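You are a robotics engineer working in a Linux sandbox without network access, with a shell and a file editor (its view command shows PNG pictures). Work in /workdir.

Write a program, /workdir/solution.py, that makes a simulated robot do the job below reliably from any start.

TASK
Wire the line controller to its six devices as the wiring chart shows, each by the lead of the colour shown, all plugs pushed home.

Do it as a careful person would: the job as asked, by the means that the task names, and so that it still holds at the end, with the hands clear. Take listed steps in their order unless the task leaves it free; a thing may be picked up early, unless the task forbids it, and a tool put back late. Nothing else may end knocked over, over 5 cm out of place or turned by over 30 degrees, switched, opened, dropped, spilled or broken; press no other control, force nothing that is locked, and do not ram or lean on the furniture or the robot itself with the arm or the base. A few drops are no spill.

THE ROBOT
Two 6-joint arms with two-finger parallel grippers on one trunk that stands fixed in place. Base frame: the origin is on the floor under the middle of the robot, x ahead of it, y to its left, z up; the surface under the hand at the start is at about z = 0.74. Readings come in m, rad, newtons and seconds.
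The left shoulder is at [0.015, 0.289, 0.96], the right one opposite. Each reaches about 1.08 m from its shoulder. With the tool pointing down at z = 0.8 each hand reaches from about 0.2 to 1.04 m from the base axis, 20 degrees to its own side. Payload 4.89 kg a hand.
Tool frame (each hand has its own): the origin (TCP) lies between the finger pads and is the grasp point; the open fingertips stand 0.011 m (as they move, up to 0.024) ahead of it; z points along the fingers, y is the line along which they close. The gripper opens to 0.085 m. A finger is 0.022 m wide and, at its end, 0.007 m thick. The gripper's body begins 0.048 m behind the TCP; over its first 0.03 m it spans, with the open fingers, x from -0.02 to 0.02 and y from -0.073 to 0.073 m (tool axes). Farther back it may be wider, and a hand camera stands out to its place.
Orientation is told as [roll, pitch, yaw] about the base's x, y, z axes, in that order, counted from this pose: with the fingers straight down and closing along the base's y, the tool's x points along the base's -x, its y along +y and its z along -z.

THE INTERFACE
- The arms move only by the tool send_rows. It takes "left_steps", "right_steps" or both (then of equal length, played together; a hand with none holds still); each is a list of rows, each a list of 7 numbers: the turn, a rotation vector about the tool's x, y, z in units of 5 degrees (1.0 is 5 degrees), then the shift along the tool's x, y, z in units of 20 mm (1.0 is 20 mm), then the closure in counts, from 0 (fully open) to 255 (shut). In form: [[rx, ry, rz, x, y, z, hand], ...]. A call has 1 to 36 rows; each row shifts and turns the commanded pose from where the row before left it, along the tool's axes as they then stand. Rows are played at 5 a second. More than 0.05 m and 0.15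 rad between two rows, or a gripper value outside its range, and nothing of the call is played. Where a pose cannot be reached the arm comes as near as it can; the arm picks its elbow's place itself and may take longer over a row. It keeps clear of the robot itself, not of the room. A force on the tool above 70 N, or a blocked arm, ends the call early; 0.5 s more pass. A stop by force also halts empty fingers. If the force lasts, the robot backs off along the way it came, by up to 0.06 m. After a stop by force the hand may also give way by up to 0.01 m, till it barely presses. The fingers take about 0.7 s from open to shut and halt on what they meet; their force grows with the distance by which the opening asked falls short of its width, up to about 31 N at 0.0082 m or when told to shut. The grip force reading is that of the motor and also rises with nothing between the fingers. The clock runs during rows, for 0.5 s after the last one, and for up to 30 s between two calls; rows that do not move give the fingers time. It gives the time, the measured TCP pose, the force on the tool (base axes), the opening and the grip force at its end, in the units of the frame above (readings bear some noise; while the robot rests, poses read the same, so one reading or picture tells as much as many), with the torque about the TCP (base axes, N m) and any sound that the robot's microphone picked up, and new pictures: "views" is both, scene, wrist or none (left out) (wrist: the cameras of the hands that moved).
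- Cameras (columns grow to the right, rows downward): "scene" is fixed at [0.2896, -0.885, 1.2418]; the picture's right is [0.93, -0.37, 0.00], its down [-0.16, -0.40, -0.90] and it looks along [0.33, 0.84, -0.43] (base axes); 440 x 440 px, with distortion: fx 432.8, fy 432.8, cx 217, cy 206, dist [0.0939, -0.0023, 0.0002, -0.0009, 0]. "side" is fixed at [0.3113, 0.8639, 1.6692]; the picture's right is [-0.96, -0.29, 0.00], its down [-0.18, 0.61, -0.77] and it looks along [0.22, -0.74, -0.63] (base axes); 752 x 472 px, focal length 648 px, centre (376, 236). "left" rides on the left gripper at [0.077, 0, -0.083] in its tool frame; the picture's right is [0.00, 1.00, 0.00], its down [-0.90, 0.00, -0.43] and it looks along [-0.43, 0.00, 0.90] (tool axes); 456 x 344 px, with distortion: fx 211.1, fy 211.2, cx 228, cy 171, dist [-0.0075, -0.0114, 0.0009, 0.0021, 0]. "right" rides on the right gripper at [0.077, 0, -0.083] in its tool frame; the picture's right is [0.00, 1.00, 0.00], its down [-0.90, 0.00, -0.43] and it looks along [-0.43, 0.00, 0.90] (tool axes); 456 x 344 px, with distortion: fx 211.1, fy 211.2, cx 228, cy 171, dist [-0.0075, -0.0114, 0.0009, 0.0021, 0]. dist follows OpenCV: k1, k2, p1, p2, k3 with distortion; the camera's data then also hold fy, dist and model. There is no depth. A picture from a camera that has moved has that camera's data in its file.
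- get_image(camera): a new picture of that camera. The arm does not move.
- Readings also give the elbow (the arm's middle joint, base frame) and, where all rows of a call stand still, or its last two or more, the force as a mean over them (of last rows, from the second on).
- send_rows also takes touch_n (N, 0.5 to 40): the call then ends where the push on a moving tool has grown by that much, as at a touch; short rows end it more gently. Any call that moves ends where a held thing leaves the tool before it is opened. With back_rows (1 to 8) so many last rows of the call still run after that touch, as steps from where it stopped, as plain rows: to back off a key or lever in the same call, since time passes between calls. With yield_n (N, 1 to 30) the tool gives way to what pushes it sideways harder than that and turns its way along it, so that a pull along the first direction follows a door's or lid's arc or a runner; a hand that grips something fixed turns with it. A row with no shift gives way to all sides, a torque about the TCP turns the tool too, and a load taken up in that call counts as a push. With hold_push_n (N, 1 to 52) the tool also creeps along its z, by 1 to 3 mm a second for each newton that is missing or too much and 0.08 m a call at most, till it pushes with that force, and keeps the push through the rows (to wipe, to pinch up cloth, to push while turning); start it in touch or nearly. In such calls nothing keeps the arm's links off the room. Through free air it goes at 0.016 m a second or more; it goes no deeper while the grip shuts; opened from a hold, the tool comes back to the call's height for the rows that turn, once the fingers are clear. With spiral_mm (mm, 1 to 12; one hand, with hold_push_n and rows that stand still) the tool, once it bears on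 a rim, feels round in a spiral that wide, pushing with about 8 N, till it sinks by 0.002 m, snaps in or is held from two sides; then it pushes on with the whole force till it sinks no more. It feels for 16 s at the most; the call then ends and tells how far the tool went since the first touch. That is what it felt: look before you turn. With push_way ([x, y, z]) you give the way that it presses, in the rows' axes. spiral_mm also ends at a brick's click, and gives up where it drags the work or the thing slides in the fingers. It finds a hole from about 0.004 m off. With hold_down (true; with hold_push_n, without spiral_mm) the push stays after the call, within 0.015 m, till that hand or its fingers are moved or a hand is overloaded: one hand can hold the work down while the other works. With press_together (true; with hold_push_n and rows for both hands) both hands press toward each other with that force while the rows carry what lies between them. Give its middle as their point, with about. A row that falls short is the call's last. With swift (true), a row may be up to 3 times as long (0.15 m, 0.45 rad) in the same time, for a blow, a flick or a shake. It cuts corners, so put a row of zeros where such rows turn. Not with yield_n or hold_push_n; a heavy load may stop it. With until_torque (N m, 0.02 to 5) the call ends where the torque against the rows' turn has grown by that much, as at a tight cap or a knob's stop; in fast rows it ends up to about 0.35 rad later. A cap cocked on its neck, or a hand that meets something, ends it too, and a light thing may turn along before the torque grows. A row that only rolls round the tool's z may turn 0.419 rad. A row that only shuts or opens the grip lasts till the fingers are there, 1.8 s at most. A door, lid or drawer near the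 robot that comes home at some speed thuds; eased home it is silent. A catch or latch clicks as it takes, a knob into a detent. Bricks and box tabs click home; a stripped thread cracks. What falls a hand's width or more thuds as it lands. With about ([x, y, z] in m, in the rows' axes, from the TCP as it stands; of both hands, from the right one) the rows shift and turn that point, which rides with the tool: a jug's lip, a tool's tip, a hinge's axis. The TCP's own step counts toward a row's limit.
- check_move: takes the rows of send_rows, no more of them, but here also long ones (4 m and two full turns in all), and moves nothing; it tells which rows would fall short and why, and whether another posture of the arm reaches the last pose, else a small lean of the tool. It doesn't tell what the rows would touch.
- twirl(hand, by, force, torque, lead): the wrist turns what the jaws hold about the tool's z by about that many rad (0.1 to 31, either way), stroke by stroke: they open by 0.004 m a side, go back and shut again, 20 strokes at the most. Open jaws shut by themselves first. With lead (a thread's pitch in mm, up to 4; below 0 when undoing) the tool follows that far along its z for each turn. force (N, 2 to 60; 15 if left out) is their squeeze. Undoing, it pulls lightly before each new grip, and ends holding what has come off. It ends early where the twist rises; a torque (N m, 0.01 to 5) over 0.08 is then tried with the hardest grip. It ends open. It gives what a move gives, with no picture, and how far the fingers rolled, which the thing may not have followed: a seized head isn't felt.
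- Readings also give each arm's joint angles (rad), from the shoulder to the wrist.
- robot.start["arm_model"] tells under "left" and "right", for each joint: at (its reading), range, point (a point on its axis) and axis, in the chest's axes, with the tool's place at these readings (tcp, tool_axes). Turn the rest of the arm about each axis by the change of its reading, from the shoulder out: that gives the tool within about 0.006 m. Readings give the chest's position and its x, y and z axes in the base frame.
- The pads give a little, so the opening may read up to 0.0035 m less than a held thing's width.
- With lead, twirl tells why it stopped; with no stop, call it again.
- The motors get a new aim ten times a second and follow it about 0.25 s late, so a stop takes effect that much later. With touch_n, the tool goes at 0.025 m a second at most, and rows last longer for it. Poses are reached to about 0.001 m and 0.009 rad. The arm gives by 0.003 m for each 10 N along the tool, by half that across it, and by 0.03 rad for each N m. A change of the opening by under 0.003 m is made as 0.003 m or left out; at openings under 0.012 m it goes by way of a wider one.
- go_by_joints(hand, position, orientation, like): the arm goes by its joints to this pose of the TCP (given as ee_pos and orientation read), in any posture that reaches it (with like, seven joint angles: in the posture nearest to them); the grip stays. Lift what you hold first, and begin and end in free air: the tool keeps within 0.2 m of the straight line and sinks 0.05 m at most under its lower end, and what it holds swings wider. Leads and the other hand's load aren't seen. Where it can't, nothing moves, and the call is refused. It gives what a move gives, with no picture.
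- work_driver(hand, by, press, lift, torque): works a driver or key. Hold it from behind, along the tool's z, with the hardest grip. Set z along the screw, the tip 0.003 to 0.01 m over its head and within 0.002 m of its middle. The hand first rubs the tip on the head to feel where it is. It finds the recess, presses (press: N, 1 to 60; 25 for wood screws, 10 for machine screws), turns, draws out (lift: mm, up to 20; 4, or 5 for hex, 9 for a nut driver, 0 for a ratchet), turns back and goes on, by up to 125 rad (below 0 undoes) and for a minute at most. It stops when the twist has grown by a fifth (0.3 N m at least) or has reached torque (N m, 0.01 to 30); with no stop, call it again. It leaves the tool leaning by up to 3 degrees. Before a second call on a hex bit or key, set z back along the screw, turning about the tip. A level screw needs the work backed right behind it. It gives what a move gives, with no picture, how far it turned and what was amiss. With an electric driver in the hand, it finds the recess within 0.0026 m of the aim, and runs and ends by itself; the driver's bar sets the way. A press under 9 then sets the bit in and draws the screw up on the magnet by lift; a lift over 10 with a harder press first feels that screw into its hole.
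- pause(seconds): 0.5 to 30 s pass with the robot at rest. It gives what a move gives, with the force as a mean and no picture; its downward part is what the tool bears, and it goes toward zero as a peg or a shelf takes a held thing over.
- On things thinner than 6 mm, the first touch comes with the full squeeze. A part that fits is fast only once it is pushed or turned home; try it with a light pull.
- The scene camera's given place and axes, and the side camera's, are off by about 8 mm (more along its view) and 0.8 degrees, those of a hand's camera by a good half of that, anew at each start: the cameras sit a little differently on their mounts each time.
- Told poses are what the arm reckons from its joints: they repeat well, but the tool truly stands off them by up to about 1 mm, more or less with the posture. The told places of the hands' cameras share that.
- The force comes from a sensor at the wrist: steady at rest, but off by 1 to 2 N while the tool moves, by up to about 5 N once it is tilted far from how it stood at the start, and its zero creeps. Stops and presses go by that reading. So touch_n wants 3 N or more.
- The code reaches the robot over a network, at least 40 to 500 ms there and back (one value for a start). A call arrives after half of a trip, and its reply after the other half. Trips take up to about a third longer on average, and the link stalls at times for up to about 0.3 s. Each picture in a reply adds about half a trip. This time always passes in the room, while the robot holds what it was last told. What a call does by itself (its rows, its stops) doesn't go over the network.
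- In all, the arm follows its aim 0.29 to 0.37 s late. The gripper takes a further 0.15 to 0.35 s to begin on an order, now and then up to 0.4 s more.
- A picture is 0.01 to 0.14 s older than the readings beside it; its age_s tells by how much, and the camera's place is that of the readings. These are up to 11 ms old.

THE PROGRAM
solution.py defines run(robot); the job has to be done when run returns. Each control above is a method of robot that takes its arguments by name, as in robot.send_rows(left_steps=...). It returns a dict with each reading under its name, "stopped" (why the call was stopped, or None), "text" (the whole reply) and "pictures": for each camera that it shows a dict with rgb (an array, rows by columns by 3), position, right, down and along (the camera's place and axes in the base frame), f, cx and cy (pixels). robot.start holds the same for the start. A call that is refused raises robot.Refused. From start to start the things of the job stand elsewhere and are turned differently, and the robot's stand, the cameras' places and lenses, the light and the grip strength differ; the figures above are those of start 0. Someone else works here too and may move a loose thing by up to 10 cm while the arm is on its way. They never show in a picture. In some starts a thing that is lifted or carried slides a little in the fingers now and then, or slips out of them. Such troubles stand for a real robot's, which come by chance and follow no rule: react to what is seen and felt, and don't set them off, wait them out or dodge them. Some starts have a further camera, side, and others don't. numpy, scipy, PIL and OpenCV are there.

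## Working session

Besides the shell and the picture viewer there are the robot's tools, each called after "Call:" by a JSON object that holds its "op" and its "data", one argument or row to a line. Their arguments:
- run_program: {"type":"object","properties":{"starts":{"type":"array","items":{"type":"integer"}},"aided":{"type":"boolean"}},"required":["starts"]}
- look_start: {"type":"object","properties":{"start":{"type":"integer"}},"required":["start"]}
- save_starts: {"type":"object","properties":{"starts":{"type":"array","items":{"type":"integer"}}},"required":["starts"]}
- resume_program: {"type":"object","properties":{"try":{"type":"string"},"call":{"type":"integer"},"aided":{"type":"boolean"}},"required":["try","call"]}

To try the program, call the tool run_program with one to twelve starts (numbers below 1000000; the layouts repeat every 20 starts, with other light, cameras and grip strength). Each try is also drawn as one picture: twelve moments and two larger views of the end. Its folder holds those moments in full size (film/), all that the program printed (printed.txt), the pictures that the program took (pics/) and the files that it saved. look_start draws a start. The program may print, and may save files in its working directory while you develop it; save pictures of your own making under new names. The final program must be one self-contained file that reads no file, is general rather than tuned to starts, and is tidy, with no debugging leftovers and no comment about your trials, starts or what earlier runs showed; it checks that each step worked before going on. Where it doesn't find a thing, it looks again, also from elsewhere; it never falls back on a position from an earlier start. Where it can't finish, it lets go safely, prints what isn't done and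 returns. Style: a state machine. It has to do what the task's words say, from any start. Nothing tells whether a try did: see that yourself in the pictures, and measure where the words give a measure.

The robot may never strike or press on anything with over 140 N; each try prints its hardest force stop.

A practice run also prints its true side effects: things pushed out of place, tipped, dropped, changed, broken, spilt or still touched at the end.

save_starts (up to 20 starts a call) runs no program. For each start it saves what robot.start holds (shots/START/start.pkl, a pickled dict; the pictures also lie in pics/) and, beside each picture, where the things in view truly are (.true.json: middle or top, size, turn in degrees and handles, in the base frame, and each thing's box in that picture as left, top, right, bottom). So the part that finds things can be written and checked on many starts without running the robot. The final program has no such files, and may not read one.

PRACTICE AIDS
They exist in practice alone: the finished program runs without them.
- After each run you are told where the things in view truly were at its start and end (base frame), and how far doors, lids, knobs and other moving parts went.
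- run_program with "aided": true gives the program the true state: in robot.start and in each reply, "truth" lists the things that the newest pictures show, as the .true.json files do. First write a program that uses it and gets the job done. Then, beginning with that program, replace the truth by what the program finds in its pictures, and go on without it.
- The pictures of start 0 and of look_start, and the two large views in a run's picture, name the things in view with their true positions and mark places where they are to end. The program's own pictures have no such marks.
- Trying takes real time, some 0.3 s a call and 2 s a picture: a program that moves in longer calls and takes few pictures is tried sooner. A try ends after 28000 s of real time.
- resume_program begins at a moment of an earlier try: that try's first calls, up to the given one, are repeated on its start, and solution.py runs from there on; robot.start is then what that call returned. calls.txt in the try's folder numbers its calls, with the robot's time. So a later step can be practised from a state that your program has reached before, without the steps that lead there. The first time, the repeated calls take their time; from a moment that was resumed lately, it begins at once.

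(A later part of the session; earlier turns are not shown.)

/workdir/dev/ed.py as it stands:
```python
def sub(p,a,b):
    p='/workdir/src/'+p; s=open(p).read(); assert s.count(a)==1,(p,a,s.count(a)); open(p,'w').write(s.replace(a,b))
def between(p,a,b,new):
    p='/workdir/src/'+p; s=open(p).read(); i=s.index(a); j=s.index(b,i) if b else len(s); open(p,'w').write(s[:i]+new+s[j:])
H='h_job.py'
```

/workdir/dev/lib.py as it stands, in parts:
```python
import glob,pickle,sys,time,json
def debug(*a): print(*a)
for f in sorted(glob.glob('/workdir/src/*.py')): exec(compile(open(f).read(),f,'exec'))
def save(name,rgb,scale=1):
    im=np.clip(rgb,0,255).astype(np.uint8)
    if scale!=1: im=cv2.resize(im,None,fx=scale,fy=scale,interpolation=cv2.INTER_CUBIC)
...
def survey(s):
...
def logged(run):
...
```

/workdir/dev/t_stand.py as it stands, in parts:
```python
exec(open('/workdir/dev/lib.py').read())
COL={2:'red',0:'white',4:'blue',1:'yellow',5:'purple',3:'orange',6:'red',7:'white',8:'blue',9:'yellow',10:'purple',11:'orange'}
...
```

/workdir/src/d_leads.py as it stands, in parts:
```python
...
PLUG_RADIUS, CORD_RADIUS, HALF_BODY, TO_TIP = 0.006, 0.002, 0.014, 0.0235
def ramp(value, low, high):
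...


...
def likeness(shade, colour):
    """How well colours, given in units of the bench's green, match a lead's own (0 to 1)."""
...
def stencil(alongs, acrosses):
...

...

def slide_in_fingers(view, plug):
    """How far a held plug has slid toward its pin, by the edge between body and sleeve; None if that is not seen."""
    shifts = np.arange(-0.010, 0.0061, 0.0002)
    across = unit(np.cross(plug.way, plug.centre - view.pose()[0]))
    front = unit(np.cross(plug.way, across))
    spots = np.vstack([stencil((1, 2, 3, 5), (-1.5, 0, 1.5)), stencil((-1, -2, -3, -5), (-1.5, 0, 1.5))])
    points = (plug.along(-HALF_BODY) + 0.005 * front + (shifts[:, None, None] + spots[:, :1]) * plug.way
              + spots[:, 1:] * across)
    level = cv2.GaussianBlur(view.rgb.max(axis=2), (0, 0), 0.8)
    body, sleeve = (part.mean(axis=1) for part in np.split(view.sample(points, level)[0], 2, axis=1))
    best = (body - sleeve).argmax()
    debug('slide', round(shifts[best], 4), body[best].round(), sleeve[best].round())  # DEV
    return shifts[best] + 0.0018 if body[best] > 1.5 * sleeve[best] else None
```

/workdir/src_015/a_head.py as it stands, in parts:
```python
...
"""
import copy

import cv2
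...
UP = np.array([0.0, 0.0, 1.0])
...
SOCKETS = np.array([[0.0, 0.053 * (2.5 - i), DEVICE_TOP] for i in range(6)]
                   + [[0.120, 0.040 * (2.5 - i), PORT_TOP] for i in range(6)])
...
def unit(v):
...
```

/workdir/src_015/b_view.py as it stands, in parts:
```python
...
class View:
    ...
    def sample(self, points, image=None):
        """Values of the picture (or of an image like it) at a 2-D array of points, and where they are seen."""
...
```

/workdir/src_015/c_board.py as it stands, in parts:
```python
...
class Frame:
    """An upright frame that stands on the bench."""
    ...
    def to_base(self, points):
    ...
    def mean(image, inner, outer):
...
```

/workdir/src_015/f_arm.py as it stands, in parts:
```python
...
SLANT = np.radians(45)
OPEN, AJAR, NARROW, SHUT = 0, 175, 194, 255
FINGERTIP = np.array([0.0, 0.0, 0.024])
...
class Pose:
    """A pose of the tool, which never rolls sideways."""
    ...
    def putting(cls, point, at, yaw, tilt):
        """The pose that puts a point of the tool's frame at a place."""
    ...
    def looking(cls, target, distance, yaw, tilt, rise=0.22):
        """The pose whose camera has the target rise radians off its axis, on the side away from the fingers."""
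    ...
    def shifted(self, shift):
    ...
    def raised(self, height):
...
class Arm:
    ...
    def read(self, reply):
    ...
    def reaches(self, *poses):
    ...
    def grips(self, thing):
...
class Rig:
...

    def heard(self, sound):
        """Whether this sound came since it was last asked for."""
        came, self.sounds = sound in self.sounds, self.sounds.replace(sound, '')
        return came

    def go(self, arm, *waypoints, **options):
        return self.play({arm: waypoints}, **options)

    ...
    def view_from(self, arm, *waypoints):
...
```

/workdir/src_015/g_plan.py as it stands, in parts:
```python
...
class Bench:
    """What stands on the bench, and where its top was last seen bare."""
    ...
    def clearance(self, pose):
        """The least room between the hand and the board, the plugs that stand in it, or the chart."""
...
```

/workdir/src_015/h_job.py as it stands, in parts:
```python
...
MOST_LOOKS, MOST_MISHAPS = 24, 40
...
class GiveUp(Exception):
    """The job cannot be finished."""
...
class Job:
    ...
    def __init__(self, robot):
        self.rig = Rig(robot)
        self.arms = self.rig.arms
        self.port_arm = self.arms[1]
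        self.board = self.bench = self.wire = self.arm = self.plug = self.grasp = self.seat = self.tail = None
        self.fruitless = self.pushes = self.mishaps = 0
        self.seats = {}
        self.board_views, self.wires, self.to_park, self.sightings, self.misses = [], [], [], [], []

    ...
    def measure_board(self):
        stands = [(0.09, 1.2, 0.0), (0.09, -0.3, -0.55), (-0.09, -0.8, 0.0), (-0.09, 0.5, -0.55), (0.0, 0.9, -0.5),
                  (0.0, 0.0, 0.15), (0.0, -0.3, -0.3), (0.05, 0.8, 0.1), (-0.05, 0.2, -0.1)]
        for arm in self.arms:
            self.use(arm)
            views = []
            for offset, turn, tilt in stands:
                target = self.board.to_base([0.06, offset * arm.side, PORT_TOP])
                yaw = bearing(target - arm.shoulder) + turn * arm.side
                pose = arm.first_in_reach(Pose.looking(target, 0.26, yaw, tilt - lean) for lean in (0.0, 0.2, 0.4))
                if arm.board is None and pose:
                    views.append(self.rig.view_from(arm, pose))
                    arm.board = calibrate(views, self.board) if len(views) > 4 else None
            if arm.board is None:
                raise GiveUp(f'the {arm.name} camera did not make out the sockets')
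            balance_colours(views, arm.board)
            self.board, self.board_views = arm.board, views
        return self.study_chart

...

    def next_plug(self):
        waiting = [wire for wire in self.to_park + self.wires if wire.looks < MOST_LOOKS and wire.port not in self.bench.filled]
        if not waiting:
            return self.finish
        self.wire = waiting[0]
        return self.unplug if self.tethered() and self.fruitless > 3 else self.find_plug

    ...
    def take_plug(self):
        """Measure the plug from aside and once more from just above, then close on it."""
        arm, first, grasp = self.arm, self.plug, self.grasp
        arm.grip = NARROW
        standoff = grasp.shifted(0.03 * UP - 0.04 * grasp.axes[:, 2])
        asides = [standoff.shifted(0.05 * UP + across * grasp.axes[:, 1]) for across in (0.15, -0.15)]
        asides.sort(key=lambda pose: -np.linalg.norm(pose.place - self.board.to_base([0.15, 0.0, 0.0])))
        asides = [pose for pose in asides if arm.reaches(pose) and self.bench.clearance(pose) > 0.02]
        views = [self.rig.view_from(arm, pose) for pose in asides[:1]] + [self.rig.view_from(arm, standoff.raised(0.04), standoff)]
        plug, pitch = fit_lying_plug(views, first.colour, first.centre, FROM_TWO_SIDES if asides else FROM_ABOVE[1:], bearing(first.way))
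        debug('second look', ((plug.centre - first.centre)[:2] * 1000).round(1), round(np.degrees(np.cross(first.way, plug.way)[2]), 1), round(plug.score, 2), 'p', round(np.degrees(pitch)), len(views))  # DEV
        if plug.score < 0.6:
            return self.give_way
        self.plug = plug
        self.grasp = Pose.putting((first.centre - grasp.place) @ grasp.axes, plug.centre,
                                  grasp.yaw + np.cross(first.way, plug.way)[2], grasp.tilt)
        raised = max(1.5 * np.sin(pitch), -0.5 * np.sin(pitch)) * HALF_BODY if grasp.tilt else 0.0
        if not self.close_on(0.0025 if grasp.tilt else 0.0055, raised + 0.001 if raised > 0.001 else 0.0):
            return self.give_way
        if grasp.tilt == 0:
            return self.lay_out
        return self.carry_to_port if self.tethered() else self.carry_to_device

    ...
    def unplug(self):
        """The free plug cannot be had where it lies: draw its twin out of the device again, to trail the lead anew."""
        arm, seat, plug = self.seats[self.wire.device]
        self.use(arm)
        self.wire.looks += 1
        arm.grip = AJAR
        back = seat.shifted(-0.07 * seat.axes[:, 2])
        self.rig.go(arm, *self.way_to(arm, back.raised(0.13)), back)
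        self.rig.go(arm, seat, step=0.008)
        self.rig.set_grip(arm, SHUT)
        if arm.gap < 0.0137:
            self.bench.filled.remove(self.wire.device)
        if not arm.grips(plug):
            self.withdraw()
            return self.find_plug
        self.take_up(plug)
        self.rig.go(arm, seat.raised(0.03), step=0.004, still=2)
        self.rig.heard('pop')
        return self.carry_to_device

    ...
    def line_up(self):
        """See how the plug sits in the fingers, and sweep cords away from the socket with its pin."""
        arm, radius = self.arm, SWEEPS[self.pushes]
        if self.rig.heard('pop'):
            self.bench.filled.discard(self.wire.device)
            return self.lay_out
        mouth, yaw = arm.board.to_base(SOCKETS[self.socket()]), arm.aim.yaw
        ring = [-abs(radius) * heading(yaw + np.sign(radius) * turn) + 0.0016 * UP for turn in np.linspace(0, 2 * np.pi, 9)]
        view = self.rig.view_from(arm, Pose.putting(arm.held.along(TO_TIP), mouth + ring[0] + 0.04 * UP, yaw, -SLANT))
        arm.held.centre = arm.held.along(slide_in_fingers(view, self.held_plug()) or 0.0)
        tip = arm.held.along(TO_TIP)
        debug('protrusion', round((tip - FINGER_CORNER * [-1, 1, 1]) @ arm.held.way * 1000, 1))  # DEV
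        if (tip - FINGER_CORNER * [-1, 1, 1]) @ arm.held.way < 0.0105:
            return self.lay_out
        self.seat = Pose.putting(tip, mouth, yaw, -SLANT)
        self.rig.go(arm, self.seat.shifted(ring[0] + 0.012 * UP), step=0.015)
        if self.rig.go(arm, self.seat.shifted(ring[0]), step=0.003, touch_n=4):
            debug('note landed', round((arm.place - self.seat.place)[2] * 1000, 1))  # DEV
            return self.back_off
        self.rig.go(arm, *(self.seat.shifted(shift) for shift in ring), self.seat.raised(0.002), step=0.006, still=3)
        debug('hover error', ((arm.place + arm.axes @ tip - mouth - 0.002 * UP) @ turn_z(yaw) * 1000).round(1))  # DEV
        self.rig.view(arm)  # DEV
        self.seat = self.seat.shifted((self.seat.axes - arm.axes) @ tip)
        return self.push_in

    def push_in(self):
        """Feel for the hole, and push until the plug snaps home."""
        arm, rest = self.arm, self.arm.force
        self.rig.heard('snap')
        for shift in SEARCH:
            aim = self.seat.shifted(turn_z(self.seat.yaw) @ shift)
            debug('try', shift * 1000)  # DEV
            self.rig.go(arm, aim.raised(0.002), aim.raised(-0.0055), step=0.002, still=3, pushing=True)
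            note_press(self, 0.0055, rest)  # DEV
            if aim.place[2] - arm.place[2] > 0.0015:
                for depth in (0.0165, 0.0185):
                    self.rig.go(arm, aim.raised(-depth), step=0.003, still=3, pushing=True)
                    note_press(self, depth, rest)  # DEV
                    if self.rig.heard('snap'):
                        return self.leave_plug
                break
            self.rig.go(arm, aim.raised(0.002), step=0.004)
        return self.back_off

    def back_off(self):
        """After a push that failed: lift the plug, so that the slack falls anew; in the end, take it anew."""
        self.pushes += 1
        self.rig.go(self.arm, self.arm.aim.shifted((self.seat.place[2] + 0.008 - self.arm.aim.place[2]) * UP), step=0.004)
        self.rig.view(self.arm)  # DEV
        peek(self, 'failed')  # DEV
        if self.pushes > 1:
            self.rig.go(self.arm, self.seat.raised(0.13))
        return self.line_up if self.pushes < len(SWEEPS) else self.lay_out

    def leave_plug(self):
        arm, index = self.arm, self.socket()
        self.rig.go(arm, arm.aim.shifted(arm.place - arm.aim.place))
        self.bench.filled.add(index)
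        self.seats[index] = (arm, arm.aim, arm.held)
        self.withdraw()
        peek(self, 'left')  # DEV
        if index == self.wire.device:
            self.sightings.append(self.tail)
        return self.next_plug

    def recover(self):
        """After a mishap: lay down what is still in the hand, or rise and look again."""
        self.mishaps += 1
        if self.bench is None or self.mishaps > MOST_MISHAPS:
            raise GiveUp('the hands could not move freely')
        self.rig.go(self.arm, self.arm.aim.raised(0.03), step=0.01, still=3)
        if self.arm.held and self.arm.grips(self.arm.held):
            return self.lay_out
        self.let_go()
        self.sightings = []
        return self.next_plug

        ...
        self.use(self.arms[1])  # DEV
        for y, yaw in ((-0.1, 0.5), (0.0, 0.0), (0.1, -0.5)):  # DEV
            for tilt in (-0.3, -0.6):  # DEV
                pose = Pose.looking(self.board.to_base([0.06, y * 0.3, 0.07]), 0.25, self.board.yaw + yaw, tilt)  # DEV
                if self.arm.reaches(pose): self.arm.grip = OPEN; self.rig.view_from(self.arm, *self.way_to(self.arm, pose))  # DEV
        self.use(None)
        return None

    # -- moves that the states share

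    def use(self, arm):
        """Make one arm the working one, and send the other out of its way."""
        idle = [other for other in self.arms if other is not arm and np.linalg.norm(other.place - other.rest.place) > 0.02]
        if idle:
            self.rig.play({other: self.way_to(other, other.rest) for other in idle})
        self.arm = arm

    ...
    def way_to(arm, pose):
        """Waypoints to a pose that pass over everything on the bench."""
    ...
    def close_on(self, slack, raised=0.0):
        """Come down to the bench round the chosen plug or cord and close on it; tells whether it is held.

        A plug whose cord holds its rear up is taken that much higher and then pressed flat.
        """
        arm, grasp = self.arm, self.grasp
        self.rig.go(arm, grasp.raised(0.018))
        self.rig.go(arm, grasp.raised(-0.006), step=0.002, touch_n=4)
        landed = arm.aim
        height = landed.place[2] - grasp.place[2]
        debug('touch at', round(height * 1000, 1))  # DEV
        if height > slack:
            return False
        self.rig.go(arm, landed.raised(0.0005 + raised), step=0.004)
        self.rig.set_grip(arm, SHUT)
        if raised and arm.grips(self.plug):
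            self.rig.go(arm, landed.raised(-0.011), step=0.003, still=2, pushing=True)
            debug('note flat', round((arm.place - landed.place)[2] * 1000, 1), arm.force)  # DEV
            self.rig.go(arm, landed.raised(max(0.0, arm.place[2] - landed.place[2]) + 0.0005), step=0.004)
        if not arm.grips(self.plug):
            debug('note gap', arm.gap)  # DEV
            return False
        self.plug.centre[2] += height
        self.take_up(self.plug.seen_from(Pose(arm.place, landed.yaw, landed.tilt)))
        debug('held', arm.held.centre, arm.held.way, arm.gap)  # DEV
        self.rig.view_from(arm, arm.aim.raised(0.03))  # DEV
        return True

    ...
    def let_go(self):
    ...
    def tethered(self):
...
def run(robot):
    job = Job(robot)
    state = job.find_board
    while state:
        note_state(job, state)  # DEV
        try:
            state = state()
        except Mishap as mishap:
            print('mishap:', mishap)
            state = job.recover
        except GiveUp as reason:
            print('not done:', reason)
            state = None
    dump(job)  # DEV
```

```bash
cd /workdir && python - <<'E'
exec(open('dev/ed.py').read())
sub('a_head.py',"import copy\n","import contextlib\nimport copy\n")
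sub('d_leads.py',"def slide_in_fingers(",'''def stands_in(view, mouth, colour):
    """Whether a plug of this colour is seen upright in a socket, with its sleeve at the height of one that is home."""
    across = unit(np.cross(UP, mouth - view.pose()[0]))
    (body, body_seen), (sleeve, sleeve_seen) = (
        view.sample([mouth + spots[:, :1] * UP + spots[:, 1:] * across], view.shade)
        for spots in (stencil(range(2, 19, 4), (-3.5, 0, 3.5)), stencil((30, 33, 36), (-2, 0, 2))))
    return min((likeness(1.25 * body, colour) * body_seen).mean(),
               (ramp(sleeve.max(axis=2), 0.85, 0.45) * sleeve_seen).mean()) > 0.33


def slide_in_fingers(''')
between('f_arm.py',"    def heard(self, sound):","    def go(self",'''    def heard(self, sound):
        return sound in self.sounds

    def forget(self, sound):
        self.sounds = self.sounds.replace(sound, '')

''')
sub(H,"        self.rig.heard('pop')\n        return self.carry_to_device","        self.rig.forget('pop')\n        return self.carry_to_device")
sub(H,"        self.rig.heard('snap')\n        for shift","        self.rig.forget('snap')\n        for shift")
sub(H,"""        if self.rig.heard('pop'):
            self.bench.filled.discard(self.wire.device)
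            return self.lay_out
""","""        if self.rig.heard('pop') and self.tethered():
            return self.lay_out
""")
sub(H,"        self.seats = {}\n","        self.seats, self.inspected = {}, False\n")
sub(H,"""        if not waiting:
            return self.finish
        self.wire = waiting[0]
""","""        if self.rig.heard('pop') or not (waiting or self.inspected):
            return self.inspect
        if not waiting:
            return self.finish
        if self.wire is not waiting[0]:
            self.wire, self.fruitless = waiting[0], 0
""")
sub(H,"        self.seats[index] = (arm, arm.aim, arm.held)\n","        self.seats[index], self.inspected = (arm, arm.aim, arm.held), False\n")
sub(H,"""        raised = max(1.5 * np.sin(pitch), -0.5 * np.sin(pitch)) * HALF_BODY if grasp.tilt else 0.0
        if not self.close_on(0.0025 if grasp.tilt else 0.0055, raised + 0.001 if raised > 0.001 else 0.0):
""","""        raised = 0.0012 + max(1.5 * np.sin(pitch), -0.5 * np.sin(pitch)) * HALF_BODY
        if not self.close_on(0.0025 if grasp.tilt else 0.0055, raised if grasp.tilt and not -0.12 < pitch < 0.02 else 0.0):
""")
sub(H,"landed.raised(-0.011)","landed.raised(-0.009)")
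sub(H,"""        if self.pushes > 1:
            self.rig.go(self.arm, self.seat.raised(0.13))
""","""        aside = self.board.axes @ [-0.05, 0.04 * (-1) ** self.pushes, 0.0]
        self.rig.go(self.arm, self.seat.raised(0.09), self.seat.shifted(aside + 0.16 * UP), self.seat.raised(0.09))
""")
sub(H,"""            self.use(arm)
            views = []
""","""            self.use(arm)
            views, arm.board = [], None
""")
between(H,"    def recover(self):","    # -- moves that the states share",'''    # -- checking, and ending

    def inspect(self):
        """Look at the board from several sides, and strike off the plugs that are not seen standing in their sockets."""
        arm, filled = self.port_arm, self.bench.filled
        self.use(arm)
        self.rig.forget('pop')
        arm.grip, self.inspected = OPEN, True
        unseen = {index: wire.colour for wire in self.wires for index in (wire.device, wire.port) if index in filled}
        for turn, tilt in ((0.0, -0.6), (0.5, -0.6), (0.5, -0.3), (0.0, -0.3), (-0.5, -0.3), (-0.5, -0.6), (-0.9, -0.6), (0.9, -0.6)):
            pose = Pose.looking(self.board.to_base([0.06, -0.06 * turn, 0.07]), 0.25, self.board.yaw + turn, tilt)
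            if unseen and arm.reaches(pose):
                view = self.rig.view_from(arm, *self.way_to(arm, pose))
                unseen = {index: colour for index, colour in unseen.items()
                          if not stands_in(view, arm.board.to_base(SOCKETS[index]), colour)}
        debug('note unseen', unseen)  # DEV
        filled.difference_update(unseen)
        return self.next_plug

    def recover(self):
        """After a mishap: lay down what is still in the hand, or rise and look again."""
        self.mishaps += 1
        if self.mishaps > MOST_MISHAPS:
            raise GiveUp('the hands could not move freely')
        if self.bench is None:
            return self.find_board
        self.rig.go(self.arm, self.arm.aim.raised(0.03), step=0.01, still=3)
        if self.arm.held and self.arm.grips(self.arm.held):
            return self.lay_out
        self.let_go()
        self.sightings = []
        return self.next_plug

    def finish(self):
        """Set down what is still in the hand, clear both hands, and tell what is not done."""
        arm = self.arm
        with contextlib.suppress(Mishap):
            if arm and arm.held:
                low = Pose(self.board.to_base([-0.17, 0.0, 0.08]), arm.aim.yaw, arm.aim.tilt)
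                self.rig.go(arm, *self.way_to(arm, low))
                self.rig.go(arm, low.raised(-0.07), step=0.004, touch_n=4)
                self.let_go()
            self.use(None)
        undone = [f'the {wire.colour} lead is not in its {end}' for wire in self.wires
                  for end, index in (('device', wire.device), ('port', wire.port)) if index not in self.bench.filled]
        if undone or not self.wires:
            print('not done:', '; '.join(undone) or 'no lead is plugged in')
        else:
            print('done: all plugs snapped home and were seen in their sockets')

''')
sub(H,"""            print('not done:', reason)
            state = None
""","""            print('giving up:', reason)
            state = job.finish
""")
E
cat > tmp/t.py <<'E'
exec(open('/workdir/dev/lib.py').read())
import zlib,io
log=logged('015_start0'); B=Frame(*log[sorted(log)[-1]]['board'])
chart=Frame(*B.to_base([.2,0,0]),B.yaw); b=Bench(B,chart)
for port in (6,8,10):
    b.filled=set(range(12))-{port}
    print(port,[(round(t,1),round(1000*b.clearance(Pose.putting(FINGERTIP,B.to_base(SOCKETS[port]+.02*UP),B.yaw+t,-SLANT)))) for t in np.arange(-1.6,1.7,.2)])
    b.filled=set(range(6,port))|{2,0,4,1,5,3}
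    print(port,[(round(t,1),round(1000*b.clearance(Pose.putting(FINGERTIP,B.to_base(SOCKETS[port]+.02*UP),B.yaw+t,-SLANT)))) for t in np.arange(-1.6,1.7,.2)])
E
python tmp/t.py | sed 's/np.float64//g'; grep -h "chart \[" runs/01[345]*/log.txt
```

```text
6 [((-1.6), 18), ((-1.4), 18), ((-1.2), 18), ((-1.0), 18), ((-0.8), 16), ((-0.6), 1), ((-0.4), -19), ((-0.2), -19), ((-0.0), -17), ((0.2), -19), ((0.4), -19), ((0.6), -19), ((0.8), -18), ((1.0), -18), ((1.2), -18), ((1.4), -21), ((1.6), -22)]
6 [((-1.6), 18), ((-1.4), 18), ((-1.2), 18), ((-1.0), 18), ((-0.8), 18), ((-0.6), 1), ((-0.4), -19), ((-0.2), -19), ((-0.0), -17), ((0.2), -19), ((0.4), -19), ((0.6), -19), ((0.8), -15), ((1.0), 0), ((1.2), 18), ((1.4), 18), ((1.6), 18)]
8 [((-1.6), -11), ((-1.4), -15), ((-1.2), -18), ((-1.0), -18), ((-0.8), -18), ((-0.6), -19), ((-0.4), -19), ((-0.2), -18), ((-0.0), -17), ((0.2), -19), ((0.4), -19), ((0.6), -19), ((0.8), -18), ((1.0), -18), ((1.2), -18), ((1.4), -21), ((1.6), -22)]
8 [((-1.6), -11), ((-1.4), -15), ((-1.2), -18), ((-1.0), -18), ((-0.8), -18), ((-0.6), -19), ((-0.4), -19), ((-0.2), -18), ((-0.0), -17), ((0.2), -19), ((0.4), -19), ((0.6), -19), ((0.8), -18), ((1.0), 0), ((1.2), 18), ((1.4), 18), ((1.6), 18)]
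10 [((-1.6), -22), ((-1.4), -21), ((-1.2), -18), ((-1.0), -18), ((-0.8), -18), ((-0.6), -19), ((-0.4), -19), ((-0.2), -19), ((-0.0), -17), ((0.2), -18), ((0.4), -19), ((0.6), -19), ((0.8), -18), ((1.0), -18), ((1.2), -18), ((1.4), -15), ((1.6), -11)]
10 [((-1.6), -22), ((-1.4), -21), ((-1.2), -18), ((-1.0), -18), ((-0.8), -18), ((-0.6), -19), ((-0.4), -19), ((-0.2), -19), ((-0.0), -17), ((0.2), -18), ((0.4), -19), ((0.6), -19), ((0.8), -14), ((1.0), 11), ((1.2), 18), ((1.4), 18), ((1.6), 18)]
[58] chart [ 0.202 -0.018 -0.01 ] 0.9438406
[50] chart [0.1975 0.03   0.    ] 0.94333637
[52] chart [ 0.196 -0.002  0.   ] 0.94127876
[50] chart [ 0.2095 -0.014   0.    ] 0.94211084
[59] chart [ 0.202 -0.018 -0.01 ] 0.94382066
[50] chart [0.1975 0.03   0.    ] 0.9432564
[53] chart [ 0.196 -0.004  0.   ] 0.94218725
[51] chart [ 0.2095 -0.012   0.    ] 0.94343424
[59] chart [ 0.202 -0.018 -0.01 ] 0.9433416
[50] chart [0.1975 0.028  0.    ] 0.9432722
[53] chart [ 0.196 -0.004  0.   ] 0.94035697
[51] chart [ 0.2095 -0.014   0.    ] 0.94266677
```

```bash
cd /workdir && python - <<'E'
exec(open('dev/ed.py').read())
sub(H,"""    def next_plug(self):
        waiting = [wire for wire in self.to_park + self.wires if wire.looks < MOST_LOOKS and wire.port not in self.bench.filled]
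""","""    def next_plug(self):
        \"\"\"The ports are filled in their order, since the hand needs the room over the later ones.\"\"\"
        waiting = [wire for wire in self.to_park + self.wires
                   if wire.looks < MOST_LOOKS and wire.port > max(self.bench.filled, default=0)]
""")
E
python dev/build.py peek && time python dev/fuzz.py 4
```

```text
1423 lines
0 0 729 ['done: all plugs snapped home and were seen in their sockets', 'END 729 filled [0, 1, 2, 3, 4, 5, 6, 7, 8, 9, 10, 11] looks [4, 3, 4, 7, 8, 5]']
1 0.15 1328 ['done: all plugs snapped home and were seen in their sockets', 'END 1328 filled [0, 1, 2, 3, 4, 5, 6, 7, 8, 9, 10, 11] looks [5, 18, 12, 9, 6, 22]']
2 0.3 1339 ['not done: the blue lead is not in its port', 'END 1339 filled [0, 1, 2, 3, 4, 5, 6, 7, 9, 10, 11] looks [12, 8, 24, 18, 5, 17]']
3 0.5 1412 ['not done: the red lead is not in its device; the red lead is not in its port; the white le', 'END 1412 filled [] looks [24, 24, 24, 24, 24, 24]']
{'find_board': 4, 'measure_board': 4, 'study_chart': 4, 'plan_work': 4, 'next_plug': 354, 'find_plug': 326, 'take_cord': 27, 'give_way': 73, 'take_plug': 173, 'lay_out': 70, 'carry_to_device': 25, 'line_up': 45, 'push_in': 42, 'leave_plug': 40, 'carry_to_port': 19, 'inspect': 19, 'finish': 4, 'recover': 47, 'unplug': 5, 'back_off': 1}
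real	1m13.637s
user	1m4.983s
sys	0m7.967s
```

Call:
{"op": "run_program", "data": {
  "starts": [102,104,105,106,107,109,110,111],
  "aided": true
}}

```text
start 102: the program ran to its end; ended at 1328 s after 771 calls; force stops 0; side effects: none; picture: runs/016_start102/film.png
truly, at the start (base frame, m): red lead middle [0.528, 0.233, 0.743]; red plug middle [0.416, 0.207, 0.746], turned -69.0 degrees; red plug middle [0.428, 0.177, 0.746], turned -69.0 degrees; white lead middle [0.531, -0.234, 0.764]; white plug middle [0.424, -0.239, 0.746], turned -82.0 degrees; white plug middle [0.429, -0.271, 0.746], turned -82.0 degrees; blue lead middle [0.545, 0.044, 0.775]; blue plug middle [0.445, 0.074, 0.746], turned -95.0 degrees; blue plug middle [0.443, 0.043, 0.746], turned -95.0 degrees; yellow lead middle [0.726, -0.404, 0.743]; yellow plug middle [0.616, -0.436, 0.746], turned -66.0 degrees; yellow plug middle [0.629, -0.465, 0.746], turned -66.0 degrees; purple lead middle [0.622, 0.122, 0.743]; purple plug middle [0.512, 0.154, 0.746], turned -99.0 degrees; purple plug middle [0.508, 0.123, 0.746], turned -99.0 degrees; orange lead middle [0.694, -0.293, 0.743]
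truly, at the end (base frame, m): red lead middle [0.655, 0.022, 0.799]; red plug middle [0.579, -0.058, 0.788], turned -120.0 degrees; red plug middle [0.699, 0.015, 0.802], turned -14.0 degrees; white lead middle [0.663, 0.052, 0.827]; white plug middle [0.699, -0.025, 0.802], turned -63.0 degrees; white plug middle [0.579, 0.048, 0.788], turned -102.0 degrees; blue lead middle [0.661, -0.145, 0.814]; blue plug middle [0.699, -0.065, 0.802], turned -44.0 degrees; blue plug middle [0.579, -0.164, 0.788], turned -127.0 degrees; yellow lead middle [0.66, -0.02, 0.82]; yellow plug middle [0.699, -0.105, 0.802], turned -157.0 degrees; yellow plug middle [0.579, -0.006, 0.788], turned -86.0 degrees; purple lead middle [0.682, -0.182, 0.812]; purple plug middle [0.579, -0.217, 0.788], turned -104.0 degrees; purple plug middle [0.699, -0.145, 0.802], turned 99.0 degrees; orange lead middle [0.662, -0.109, 0.829]
chart: port 1 red to device 3, port 2 white to device 1, port 3 blue to device 5, port 4 yellow to device 2, port 5 purple to device 6, port 6 orange to device 4
done: all plugs snapped home and were seen in their sockets
END 1328 filled [0, 1, 2, 3, 4, 5, 6, 7, 8, 9, 10, 11] looks [2, 5, 3, 3, 2, 8]

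start 104: the program ran to its end; ended at 1004 s after 514 calls; force stops 0; side effects: none; picture: runs/016_start104/film.png
truly, at the start (base frame, m): red lead middle [0.551, 0.165, 0.743]; red plug middle [0.46, 0.157, 0.746], turned -118.0 degrees; red plug middle [0.445, 0.129, 0.746], turned -118.0 degrees; white lead middle [0.758, -0.324, 0.743]; white plug middle [0.644, -0.331, 0.746], turned -79.0 degrees; white plug middle [0.65, -0.363, 0.746], turned -79.0 degrees; blue lead middle [0.57, 0.074, 0.766]; blue plug middle [0.473, 0.026, 0.746], turned -51.0 degrees; blue plug middle [0.493, 0.001, 0.746], turned -51.0 degrees; yellow lead middle [0.788, -0.422, 0.743]; yellow plug middle [0.677, -0.398, 0.746], turned -94.0 degrees; yellow plug middle [0.674, -0.43, 0.746], turned -94.0 degrees; purple lead middle [0.643, 0.114, 0.743]; purple plug middle [0.53, 0.133, 0.746], turned -92.0 degrees; purple plug middle [0.529, 0.102, 0.746], turned -92.0 degrees; orange lead middle [0.568, -0.283, 0.744]
truly, at the end (base frame, m): red lead middle [0.652, 0.028, 0.814]; red plug middle [0.629, -0.058, 0.788], turned -28.0 degrees; red plug middle [0.749, 0.016, 0.803], turned 21.0 degrees; white lead middle [0.724, 0.054, 0.817]; white plug middle [0.749, -0.024, 0.802], turned -103.0 degrees; white plug middle [0.63, 0.048, 0.789], turned -65.0 degrees; blue lead middle [0.734, -0.129, 0.813]; blue plug middle [0.629, -0.164, 0.788], turned -98.0 degrees; blue plug middle [0.749, -0.065, 0.802], turned 71.0 degrees; yellow lead middle [0.725, -0.016, 0.84]; yellow plug middle [0.63, -0.005, 0.788], turned -78.0 degrees; yellow plug middle [0.749, -0.104, 0.802], turned 148.0 degrees; purple lead middle [0.721, -0.141, 0.819];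 purple plug middle [0.629, -0.217, 0.788], turned -46.0 degrees; purple plug middle [0.749, -0.145, 0.802], turned -175.0 degrees; orange lead middle [0.695, -0.107, 0.824]
chart: port 1 red to device 3, port 2 white to device 1, port 3 blue to device 5, port 4 yellow to device 2, port 5 purple to device 6, port 6 orange to device 4
done: all plugs snapped home and were seen in their sockets
END 1003 filled [0, 1, 2, 3, 4, 5, 6, 7, 8, 9, 10, 11] looks [5, 2, 3, 2, 3, 4]

start 105: the program ran to its end; ended at 1174 s after 651 calls; force stops 0; side effects: none; picture: runs/016_start105/film.png
truly, at the start (base frame, m): red lead middle [0.798, 0.311, 0.743]; red plug middle [0.696, 0.259, 0.746], turned -55.0 degrees; red plug middle [0.715, 0.233, 0.746], turned -55.0 degrees; white lead middle [0.639, -0.281, 0.743]; white plug middle [0.523, -0.29, 0.746], turned -57.0 degrees; white plug middle [0.54, -0.317, 0.746], turned -57.0 degrees; blue lead middle [0.6, 0.064, 0.765]; blue plug middle [0.5, 0.019, 0.746], turned -54.0 degrees; blue plug middle [0.519, -0.007, 0.746], turned -54.0 degrees; yellow lead middle [0.657, -0.372, 0.743]; yellow plug middle [0.546, -0.402, 0.746], turned -67.0 degrees; yellow plug middle [0.559, -0.432, 0.746], turned -67.0 degrees; purple lead middle [0.701, 0.106, 0.743]; purple plug middle [0.6, 0.144, 0.746], turned -116.0 degrees; purple plug middle [0.586, 0.115, 0.746], turned -116.0 degrees; orange lead middle [0.584, -0.203, 0.746]
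truly, at the end (base frame, m): red lead middle [0.764, 0.017, 0.8]; red plug middle [0.679, -0.058, 0.788], turned -124.0 degrees; red plug middle [0.799, 0.015, 0.803], turned -21.0 degrees; white lead middle [0.767, 0.045, 0.81]; white plug middle [0.68, 0.048, 0.789], turned -85.0 degrees; white plug middle [0.799, -0.024, 0.802], turned 171.0 degrees; blue lead middle [0.79, -0.1, 0.811]; blue plug middle [0.799, -0.064, 0.803], turned 24.0 degrees; blue plug middle [0.68, -0.164, 0.788], turned -13.0 degrees; yellow lead middle [0.771, -0.025, 0.845]; yellow plug middle [0.68, -0.005, 0.788], turned -82.0 degrees; yellow plug middle [0.799, -0.104, 0.802], turned 133.0 degrees; purple lead middle [0.767, -0.14, 0.828]; purple plug middle [0.678, -0.217, 0.788], turned -80.0 degrees; purple plug middle [0.8, -0.144, 0.802], turned 103.0 degrees; orange lead middle [0.694, -0.169, 0.822]
chart: port 1 red to device 3, port 2 white to device 1, port 3 blue to device 5, port 4 yellow to device 2, port 5 purple to device 6, port 6 orange to device 4
done: all plugs snapped home and were seen in their sockets
END 1174 filled [0, 1, 2, 3, 4, 5, 6, 7, 8, 9, 10, 11] looks [2, 3, 3, 2, 4, 8]

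start 106: the program ran to its end; ended at 896 s after 492 calls; force stops 0; side effects: none; picture: runs/016_start106/film.png
truly, at the start (base frame, m): red lead middle [0.525, 0.247, 0.743]; red plug middle [0.412, 0.269, 0.746], turned -93.0 degrees; red plug middle [0.411, 0.237, 0.746], turned -92.0 degrees; white lead middle [0.532, -0.172, 0.743]; white plug middle [0.416, -0.183, 0.746], turned -57.0 degrees; white plug middle [0.433, -0.21, 0.746], turned -57.0 degrees; blue lead middle [0.563, 0.196, 0.745]; blue plug middle [0.455, 0.187, 0.746], turned 96.0 degrees; blue plug middle [0.452, 0.159, 0.746], turned 116.0 degrees; yellow lead middle [0.583, -0.339, 0.743]; yellow plug middle [0.474, -0.305, 0.746], turned -99.0 degrees; yellow plug middle [0.469, -0.336, 0.746], turned -99.0 degrees; purple lead middle [0.589, 0.343, 0.743]; purple plug middle [0.476, 0.326, 0.746], turned -74.0 degrees; purple plug middle [0.484, 0.296, 0.746], turned -74.0 degrees; orange lead middle [0.744, -0.197, 0.743]
truly, at the end (base frame, m): red lead middle [0.641, 0.133, 0.827]; red plug middle [0.699, 0.116, 0.802], turned 153.0 degrees; red plug middle [0.579, 0.042, 0.788], turned -125.0 degrees; white lead middle [0.678, 0.141, 0.801]; white plug middle [0.699, 0.076, 0.802], turned -89.0 degrees; white plug middle [0.58, 0.148, 0.788], turned -85.0 degrees; blue lead middle [0.634, 0.034, 0.802]; blue plug middle [0.699, 0.035, 0.802], turned -82.0 degrees; blue plug middle [0.579, -0.064, 0.788], turned -171.0 degrees; yellow lead middle [0.663, 0.088, 0.843]; yellow plug middle [0.579, 0.095, 0.788], turned -77.0 degrees; yellow plug middle [0.699, -0.005, 0.802], turned 117.0 degrees; purple lead middle [0.68, -0.079, 0.81]; purple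 plug middle [0.58, -0.117, 0.788], turned -111.0 degrees; purple plug middle [0.699, -0.044, 0.803], turned 115.0 degrees; orange lead middle [0.66, -0.025, 0.829]
chart: port 1 red to device 3, port 2 white to device 1, port 3 blue to device 5, port 4 yellow to device 2, port 5 purple to device 6, port 6 orange to device 4
done: all plugs snapped home and were seen in their sockets
END 896 filled [0, 1, 2, 3, 4, 5, 6, 7, 8, 9, 10, 11] looks [2, 3, 4, 2, 2, 5]

start 107: the program ran to its end; ended at 886 s after 505 calls; force stops 0; side effects: none; picture: runs/016_start107/film.png
truly, at the start (base frame, m): red lead middle [0.601, 0.22, 0.743]; red plug middle [0.487, 0.233, 0.746], turned -89.0 degrees; red plug middle [0.488, 0.201, 0.746], turned -89.0 degrees; white lead middle [0.599, -0.248, 0.743]; white plug middle [0.494, -0.215, 0.746], turned -63.0 degrees; white plug middle [0.509, -0.244, 0.746], turned -63.0 degrees; blue lead middle [0.816, 0.168, 0.743]; blue plug middle [0.713, 0.193, 0.746], turned -66.0 degrees; blue plug middle [0.725, 0.164, 0.746], turned -66.0 degrees; yellow lead middle [0.818, -0.467, 0.743]; yellow plug middle [0.716, -0.432, 0.746], turned -115.0 degrees; yellow plug middle [0.702, -0.461, 0.746], turned -115.0 degrees; purple lead middle [0.711, 0.286, 0.743]; purple plug middle [0.6, 0.256, 0.746], turned -67.0 degrees; purple plug middle [0.613, 0.227, 0.746], turned -66.0 degrees; orange lead middle [0.586, -0.182, 0.744]
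truly, at the end (base frame, m): red lead middle [0.742, 0.076, 0.808]; red plug middle [0.799, 0.065, 0.802], turned 179.0 degrees; red plug middle [0.679, -0.008, 0.788], turned -128.0 degrees; white lead middle [0.696, 0.044, 0.83]; white plug middle [0.679, 0.097, 0.788], turned 118.0 degrees; white plug middle [0.799, 0.025, 0.802], turned 136.0 degrees; blue lead middle [0.77, -0.063, 0.822]; blue plug middle [0.679, -0.114, 0.788], turned -126.0 degrees; blue plug middle [0.799, -0.015, 0.802], turned 11.0 degrees; yellow lead middle [0.779, 0.031, 0.838]; yellow plug middle [0.799, -0.054, 0.802], turned -28.0 degrees; yellow plug middle [0.68, 0.045, 0.788], turned -73.0 degrees; purple lead middle [0.773, -0.106, 0.813]; purple plug middle [0.679, -0.167, 0.788], turned -109.0 degrees; purple plug middle [0.799, -0.095, 0.802], turned 94.0 degrees; orange lead middle [0.7, -0.122, 0.83]
chart: port 1 red to device 3, port 2 white to device 1, port 3 blue to device 5, port 4 yellow to device 2, port 5 purple to device 6, port 6 orange to device 4
done: all plugs snapped home and were seen in their sockets
END 886 filled [0, 1, 2, 3, 4, 5, 6, 7, 8, 9, 10, 11] looks [2, 6, 2, 2, 2, 5]

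start 109: the program ran to its end; ended at 811 s after 443 calls; force stops 0; side effects: none; picture: runs/016_start109/film.png
truly, at the start (base frame, m): red lead middle [0.534, 0.297, 0.744]; red plug middle [0.427, 0.258, 0.746], turned -60.0 degrees; red plug middle [0.442, 0.23, 0.746], turned -60.0 degrees; white lead middle [0.626, -0.249, 0.743]; white plug middle [0.513, -0.233, 0.746], turned -90.0 degrees; white plug middle [0.513, -0.265, 0.746], turned -90.0 degrees; blue lead middle [0.591, 0.144, 0.761]; blue plug middle [0.488, 0.156, 0.746], turned -91.0 degrees; blue plug middle [0.487, 0.125, 0.746], turned -92.0 degrees; yellow lead middle [0.771, -0.422, 0.743]; yellow plug middle [0.666, -0.378, 0.746], turned -105.0 degrees; yellow plug middle [0.658, -0.409, 0.746], turned -105.0 degrees; purple lead middle [0.668, 0.366, 0.743]; purple plug middle [0.56, 0.327, 0.746], turned -62.0 degrees; purple plug middle [0.575, 0.299, 0.746], turned -62.0 degrees; orange lead middle [0.544, -0.143, 0.744]
truly, at the end (base frame, m): red lead middle [0.733, 0.082, 0.811]; red plug middle [0.63, 0.041, 0.789], turned -134.0 degrees; red plug middle [0.749, 0.116, 0.802], turned 76.0 degrees; white lead middle [0.726, 0.154, 0.824]; white plug middle [0.749, 0.076, 0.802], turned -101.0 degrees; white plug middle [0.629, 0.148, 0.788], turned -65.0 degrees; blue lead middle [0.725, -0.034, 0.808]; blue plug middle [0.629, -0.064, 0.788], turned -94.0 degrees; blue plug middle [0.749, 0.034, 0.802], turned 62.0 degrees; yellow lead middle [0.717, 0.087, 0.83]; yellow plug middle [0.749, -0.004, 0.802], turned -134.0 degrees; yellow plug middle [0.629, 0.095, 0.788], turned -77.0 degrees; purple lead middle [0.694, -0.093, 0.817];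 purple plug middle [0.749, -0.045, 0.802], turned -171.0 degrees; purple plug middle [0.629, -0.117, 0.788], turned -106.0 degrees; orange lead middle [0.74, -0.03, 0.819]
chart: port 1 red to device 3, port 2 white to device 1, port 3 blue to device 5, port 4 yellow to device 2, port 5 purple to device 6, port 6 orange to device 4
done: all plugs snapped home and were seen in their sockets
END 811 filled [0, 1, 2, 3, 4, 5, 6, 7, 8, 9, 10, 11] looks [2, 2, 4, 2, 2, 3]

start 110: the program ran to its end; ended at 734 s after 419 calls; force stops 0; side effects: none; picture: runs/016_start110/film.png
truly, at the start (base frame, m): red lead middle [0.664, 0.296, 0.743]; red plug middle [0.556, 0.335, 0.746], turned -102.0 degrees; red plug middle [0.549, 0.304, 0.746], turned -102.0 degrees; white lead middle [0.593, -0.25, 0.744]; white plug middle [0.483, -0.28, 0.746], turned -62.0 degrees; white plug middle [0.498, -0.308, 0.746], turned -62.0 degrees; blue lead middle [0.567, 0.168, 0.745]; blue plug middle [0.503, 0.12, 0.746], turned -102.0 degrees; blue plug middle [0.496, 0.089, 0.746], turned -102.0 degrees; yellow lead middle [0.778, -0.442, 0.743]; yellow plug middle [0.693, -0.366, 0.746], turned -124.0 degrees; yellow plug middle [0.675, -0.393, 0.746], turned -124.0 degrees; purple lead middle [0.637, 0.23, 0.743]; purple plug middle [0.526, 0.258, 0.746], turned -96.0 degrees; purple plug middle [0.522, 0.226, 0.746], turned -96.0 degrees; orange lead middle [0.713, -0.263, 0.743]
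truly, at the end (base frame, m): red lead middle [0.706, 0.072, 0.799]; red plug middle [0.629, -0.009, 0.788], turned -121.0 degrees; red plug middle [0.749, 0.066, 0.803], turned -9.0 degrees; white lead middle [0.718, 0.105, 0.824]; white plug middle [0.749, 0.026, 0.803], turned -96.0 degrees; white plug middle [0.63, 0.098, 0.789], turned -66.0 degrees; blue lead middle [0.734, -0.078, 0.804]; blue plug middle [0.75, -0.015, 0.802], turned -172.0 degrees; blue plug middle [0.629, -0.114, 0.788], turned -116.0 degrees; yellow lead middle [0.721, 0.037, 0.84]; yellow plug middle [0.63, 0.045, 0.789], turned -65.0 degrees; yellow plug middle [0.749, -0.054, 0.802], turned 116.0 degrees; purple lead middle [0.667, -0.115, 0.824]; purple plug middle [0.749, -0.094, 0.803], turned -170.0 degrees; purple plug middle [0.63, -0.168, 0.789], turned -99.0 degrees; orange lead middle [0.714, -0.054, 0.83]
chart: port 1 red to device 3, port 2 white to device 1, port 3 blue to device 5, port 4 yellow to device 2, port 5 purple to device 6, port 6 orange to device 4
done: all plugs snapped home and were seen in their sockets
END 734 filled [0, 1, 2, 3, 4, 5, 6, 7, 8, 9, 10, 11] looks [2, 2, 3, 2, 4, 2]

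start 111: the program ran to its end; ended at 962 s after 495 calls; force stops 0; side effects: none; picture: runs/016_start111/film.png
truly, at the start (base frame, m): red lead middle [0.643, 0.161, 0.743]; red plug middle [0.542, 0.215, 0.746], turned -110.0 degrees; red plug middle [0.531, 0.185, 0.746], turned -110.0 degrees; white lead middle [0.605, -0.176, 0.774]; white plug middle [0.512, -0.222, 0.746], turned -60.0 degrees; white plug middle [0.527, -0.25, 0.746], turned -60.0 degrees; blue lead middle [0.623, -0.063, 0.774]; blue plug middle [0.546, 0.011, 0.746], turned -125.0 degrees; blue plug middle [0.528, -0.014, 0.746], turned -125.0 degrees; yellow lead middle [0.761, -0.368, 0.744]; yellow plug middle [0.654, -0.41, 0.746], turned -59.0 degrees; yellow plug middle [0.67, -0.436, 0.746], turned -60.0 degrees; purple lead middle [0.673, 0.116, 0.744]; purple plug middle [0.564, 0.139, 0.746], turned -102.0 degrees; purple plug middle [0.558, 0.108, 0.746], turned -102.0 degrees; orange lead middle [0.787, -0.345, 0.744]
truly, at the end (base frame, m): red lead middle [0.736, 0.036, 0.813]; red plug middle [0.799, 0.016, 0.803], turned 151.0 degrees; red plug middle [0.679, -0.058, 0.788], turned -123.0 degrees; white lead middle [0.767, 0.06, 0.83]; white plug middle [0.799, -0.024, 0.803], turned -31.0 degrees; white plug middle [0.68, 0.048, 0.788], turned -28.0 degrees; blue lead middle [0.733, -0.07, 0.816]; blue plug middle [0.799, -0.065, 0.802], turned 154.0 degrees; blue plug middle [0.679, -0.165, 0.788], turned -134.0 degrees; yellow lead middle [0.765, -0.014, 0.842]; yellow plug middle [0.679, -0.006, 0.789], turned -65.0 degrees; yellow plug middle [0.799, -0.104, 0.802], turned 135.0 degrees; purple lead middle [0.756, -0.131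, 0.822]; purple plug middle [0.799, -0.145, 0.802], turned -9.0 degrees; purple plug middle [0.679, -0.217, 0.788], turned -65.0 degrees; orange lead middle [0.779, -0.133, 0.826]
chart: port 1 red to device 3, port 2 white to device 1, port 3 blue to device 5, port 4 yellow to device 2, port 5 purple to device 6, port 6 orange to device 4
done: all plugs snapped home and were seen in their sockets
END 962 filled [0, 1, 2, 3, 4, 5, 6, 7, 8, 9, 10, 11] looks [2, 3, 3, 3, 4, 3]
```

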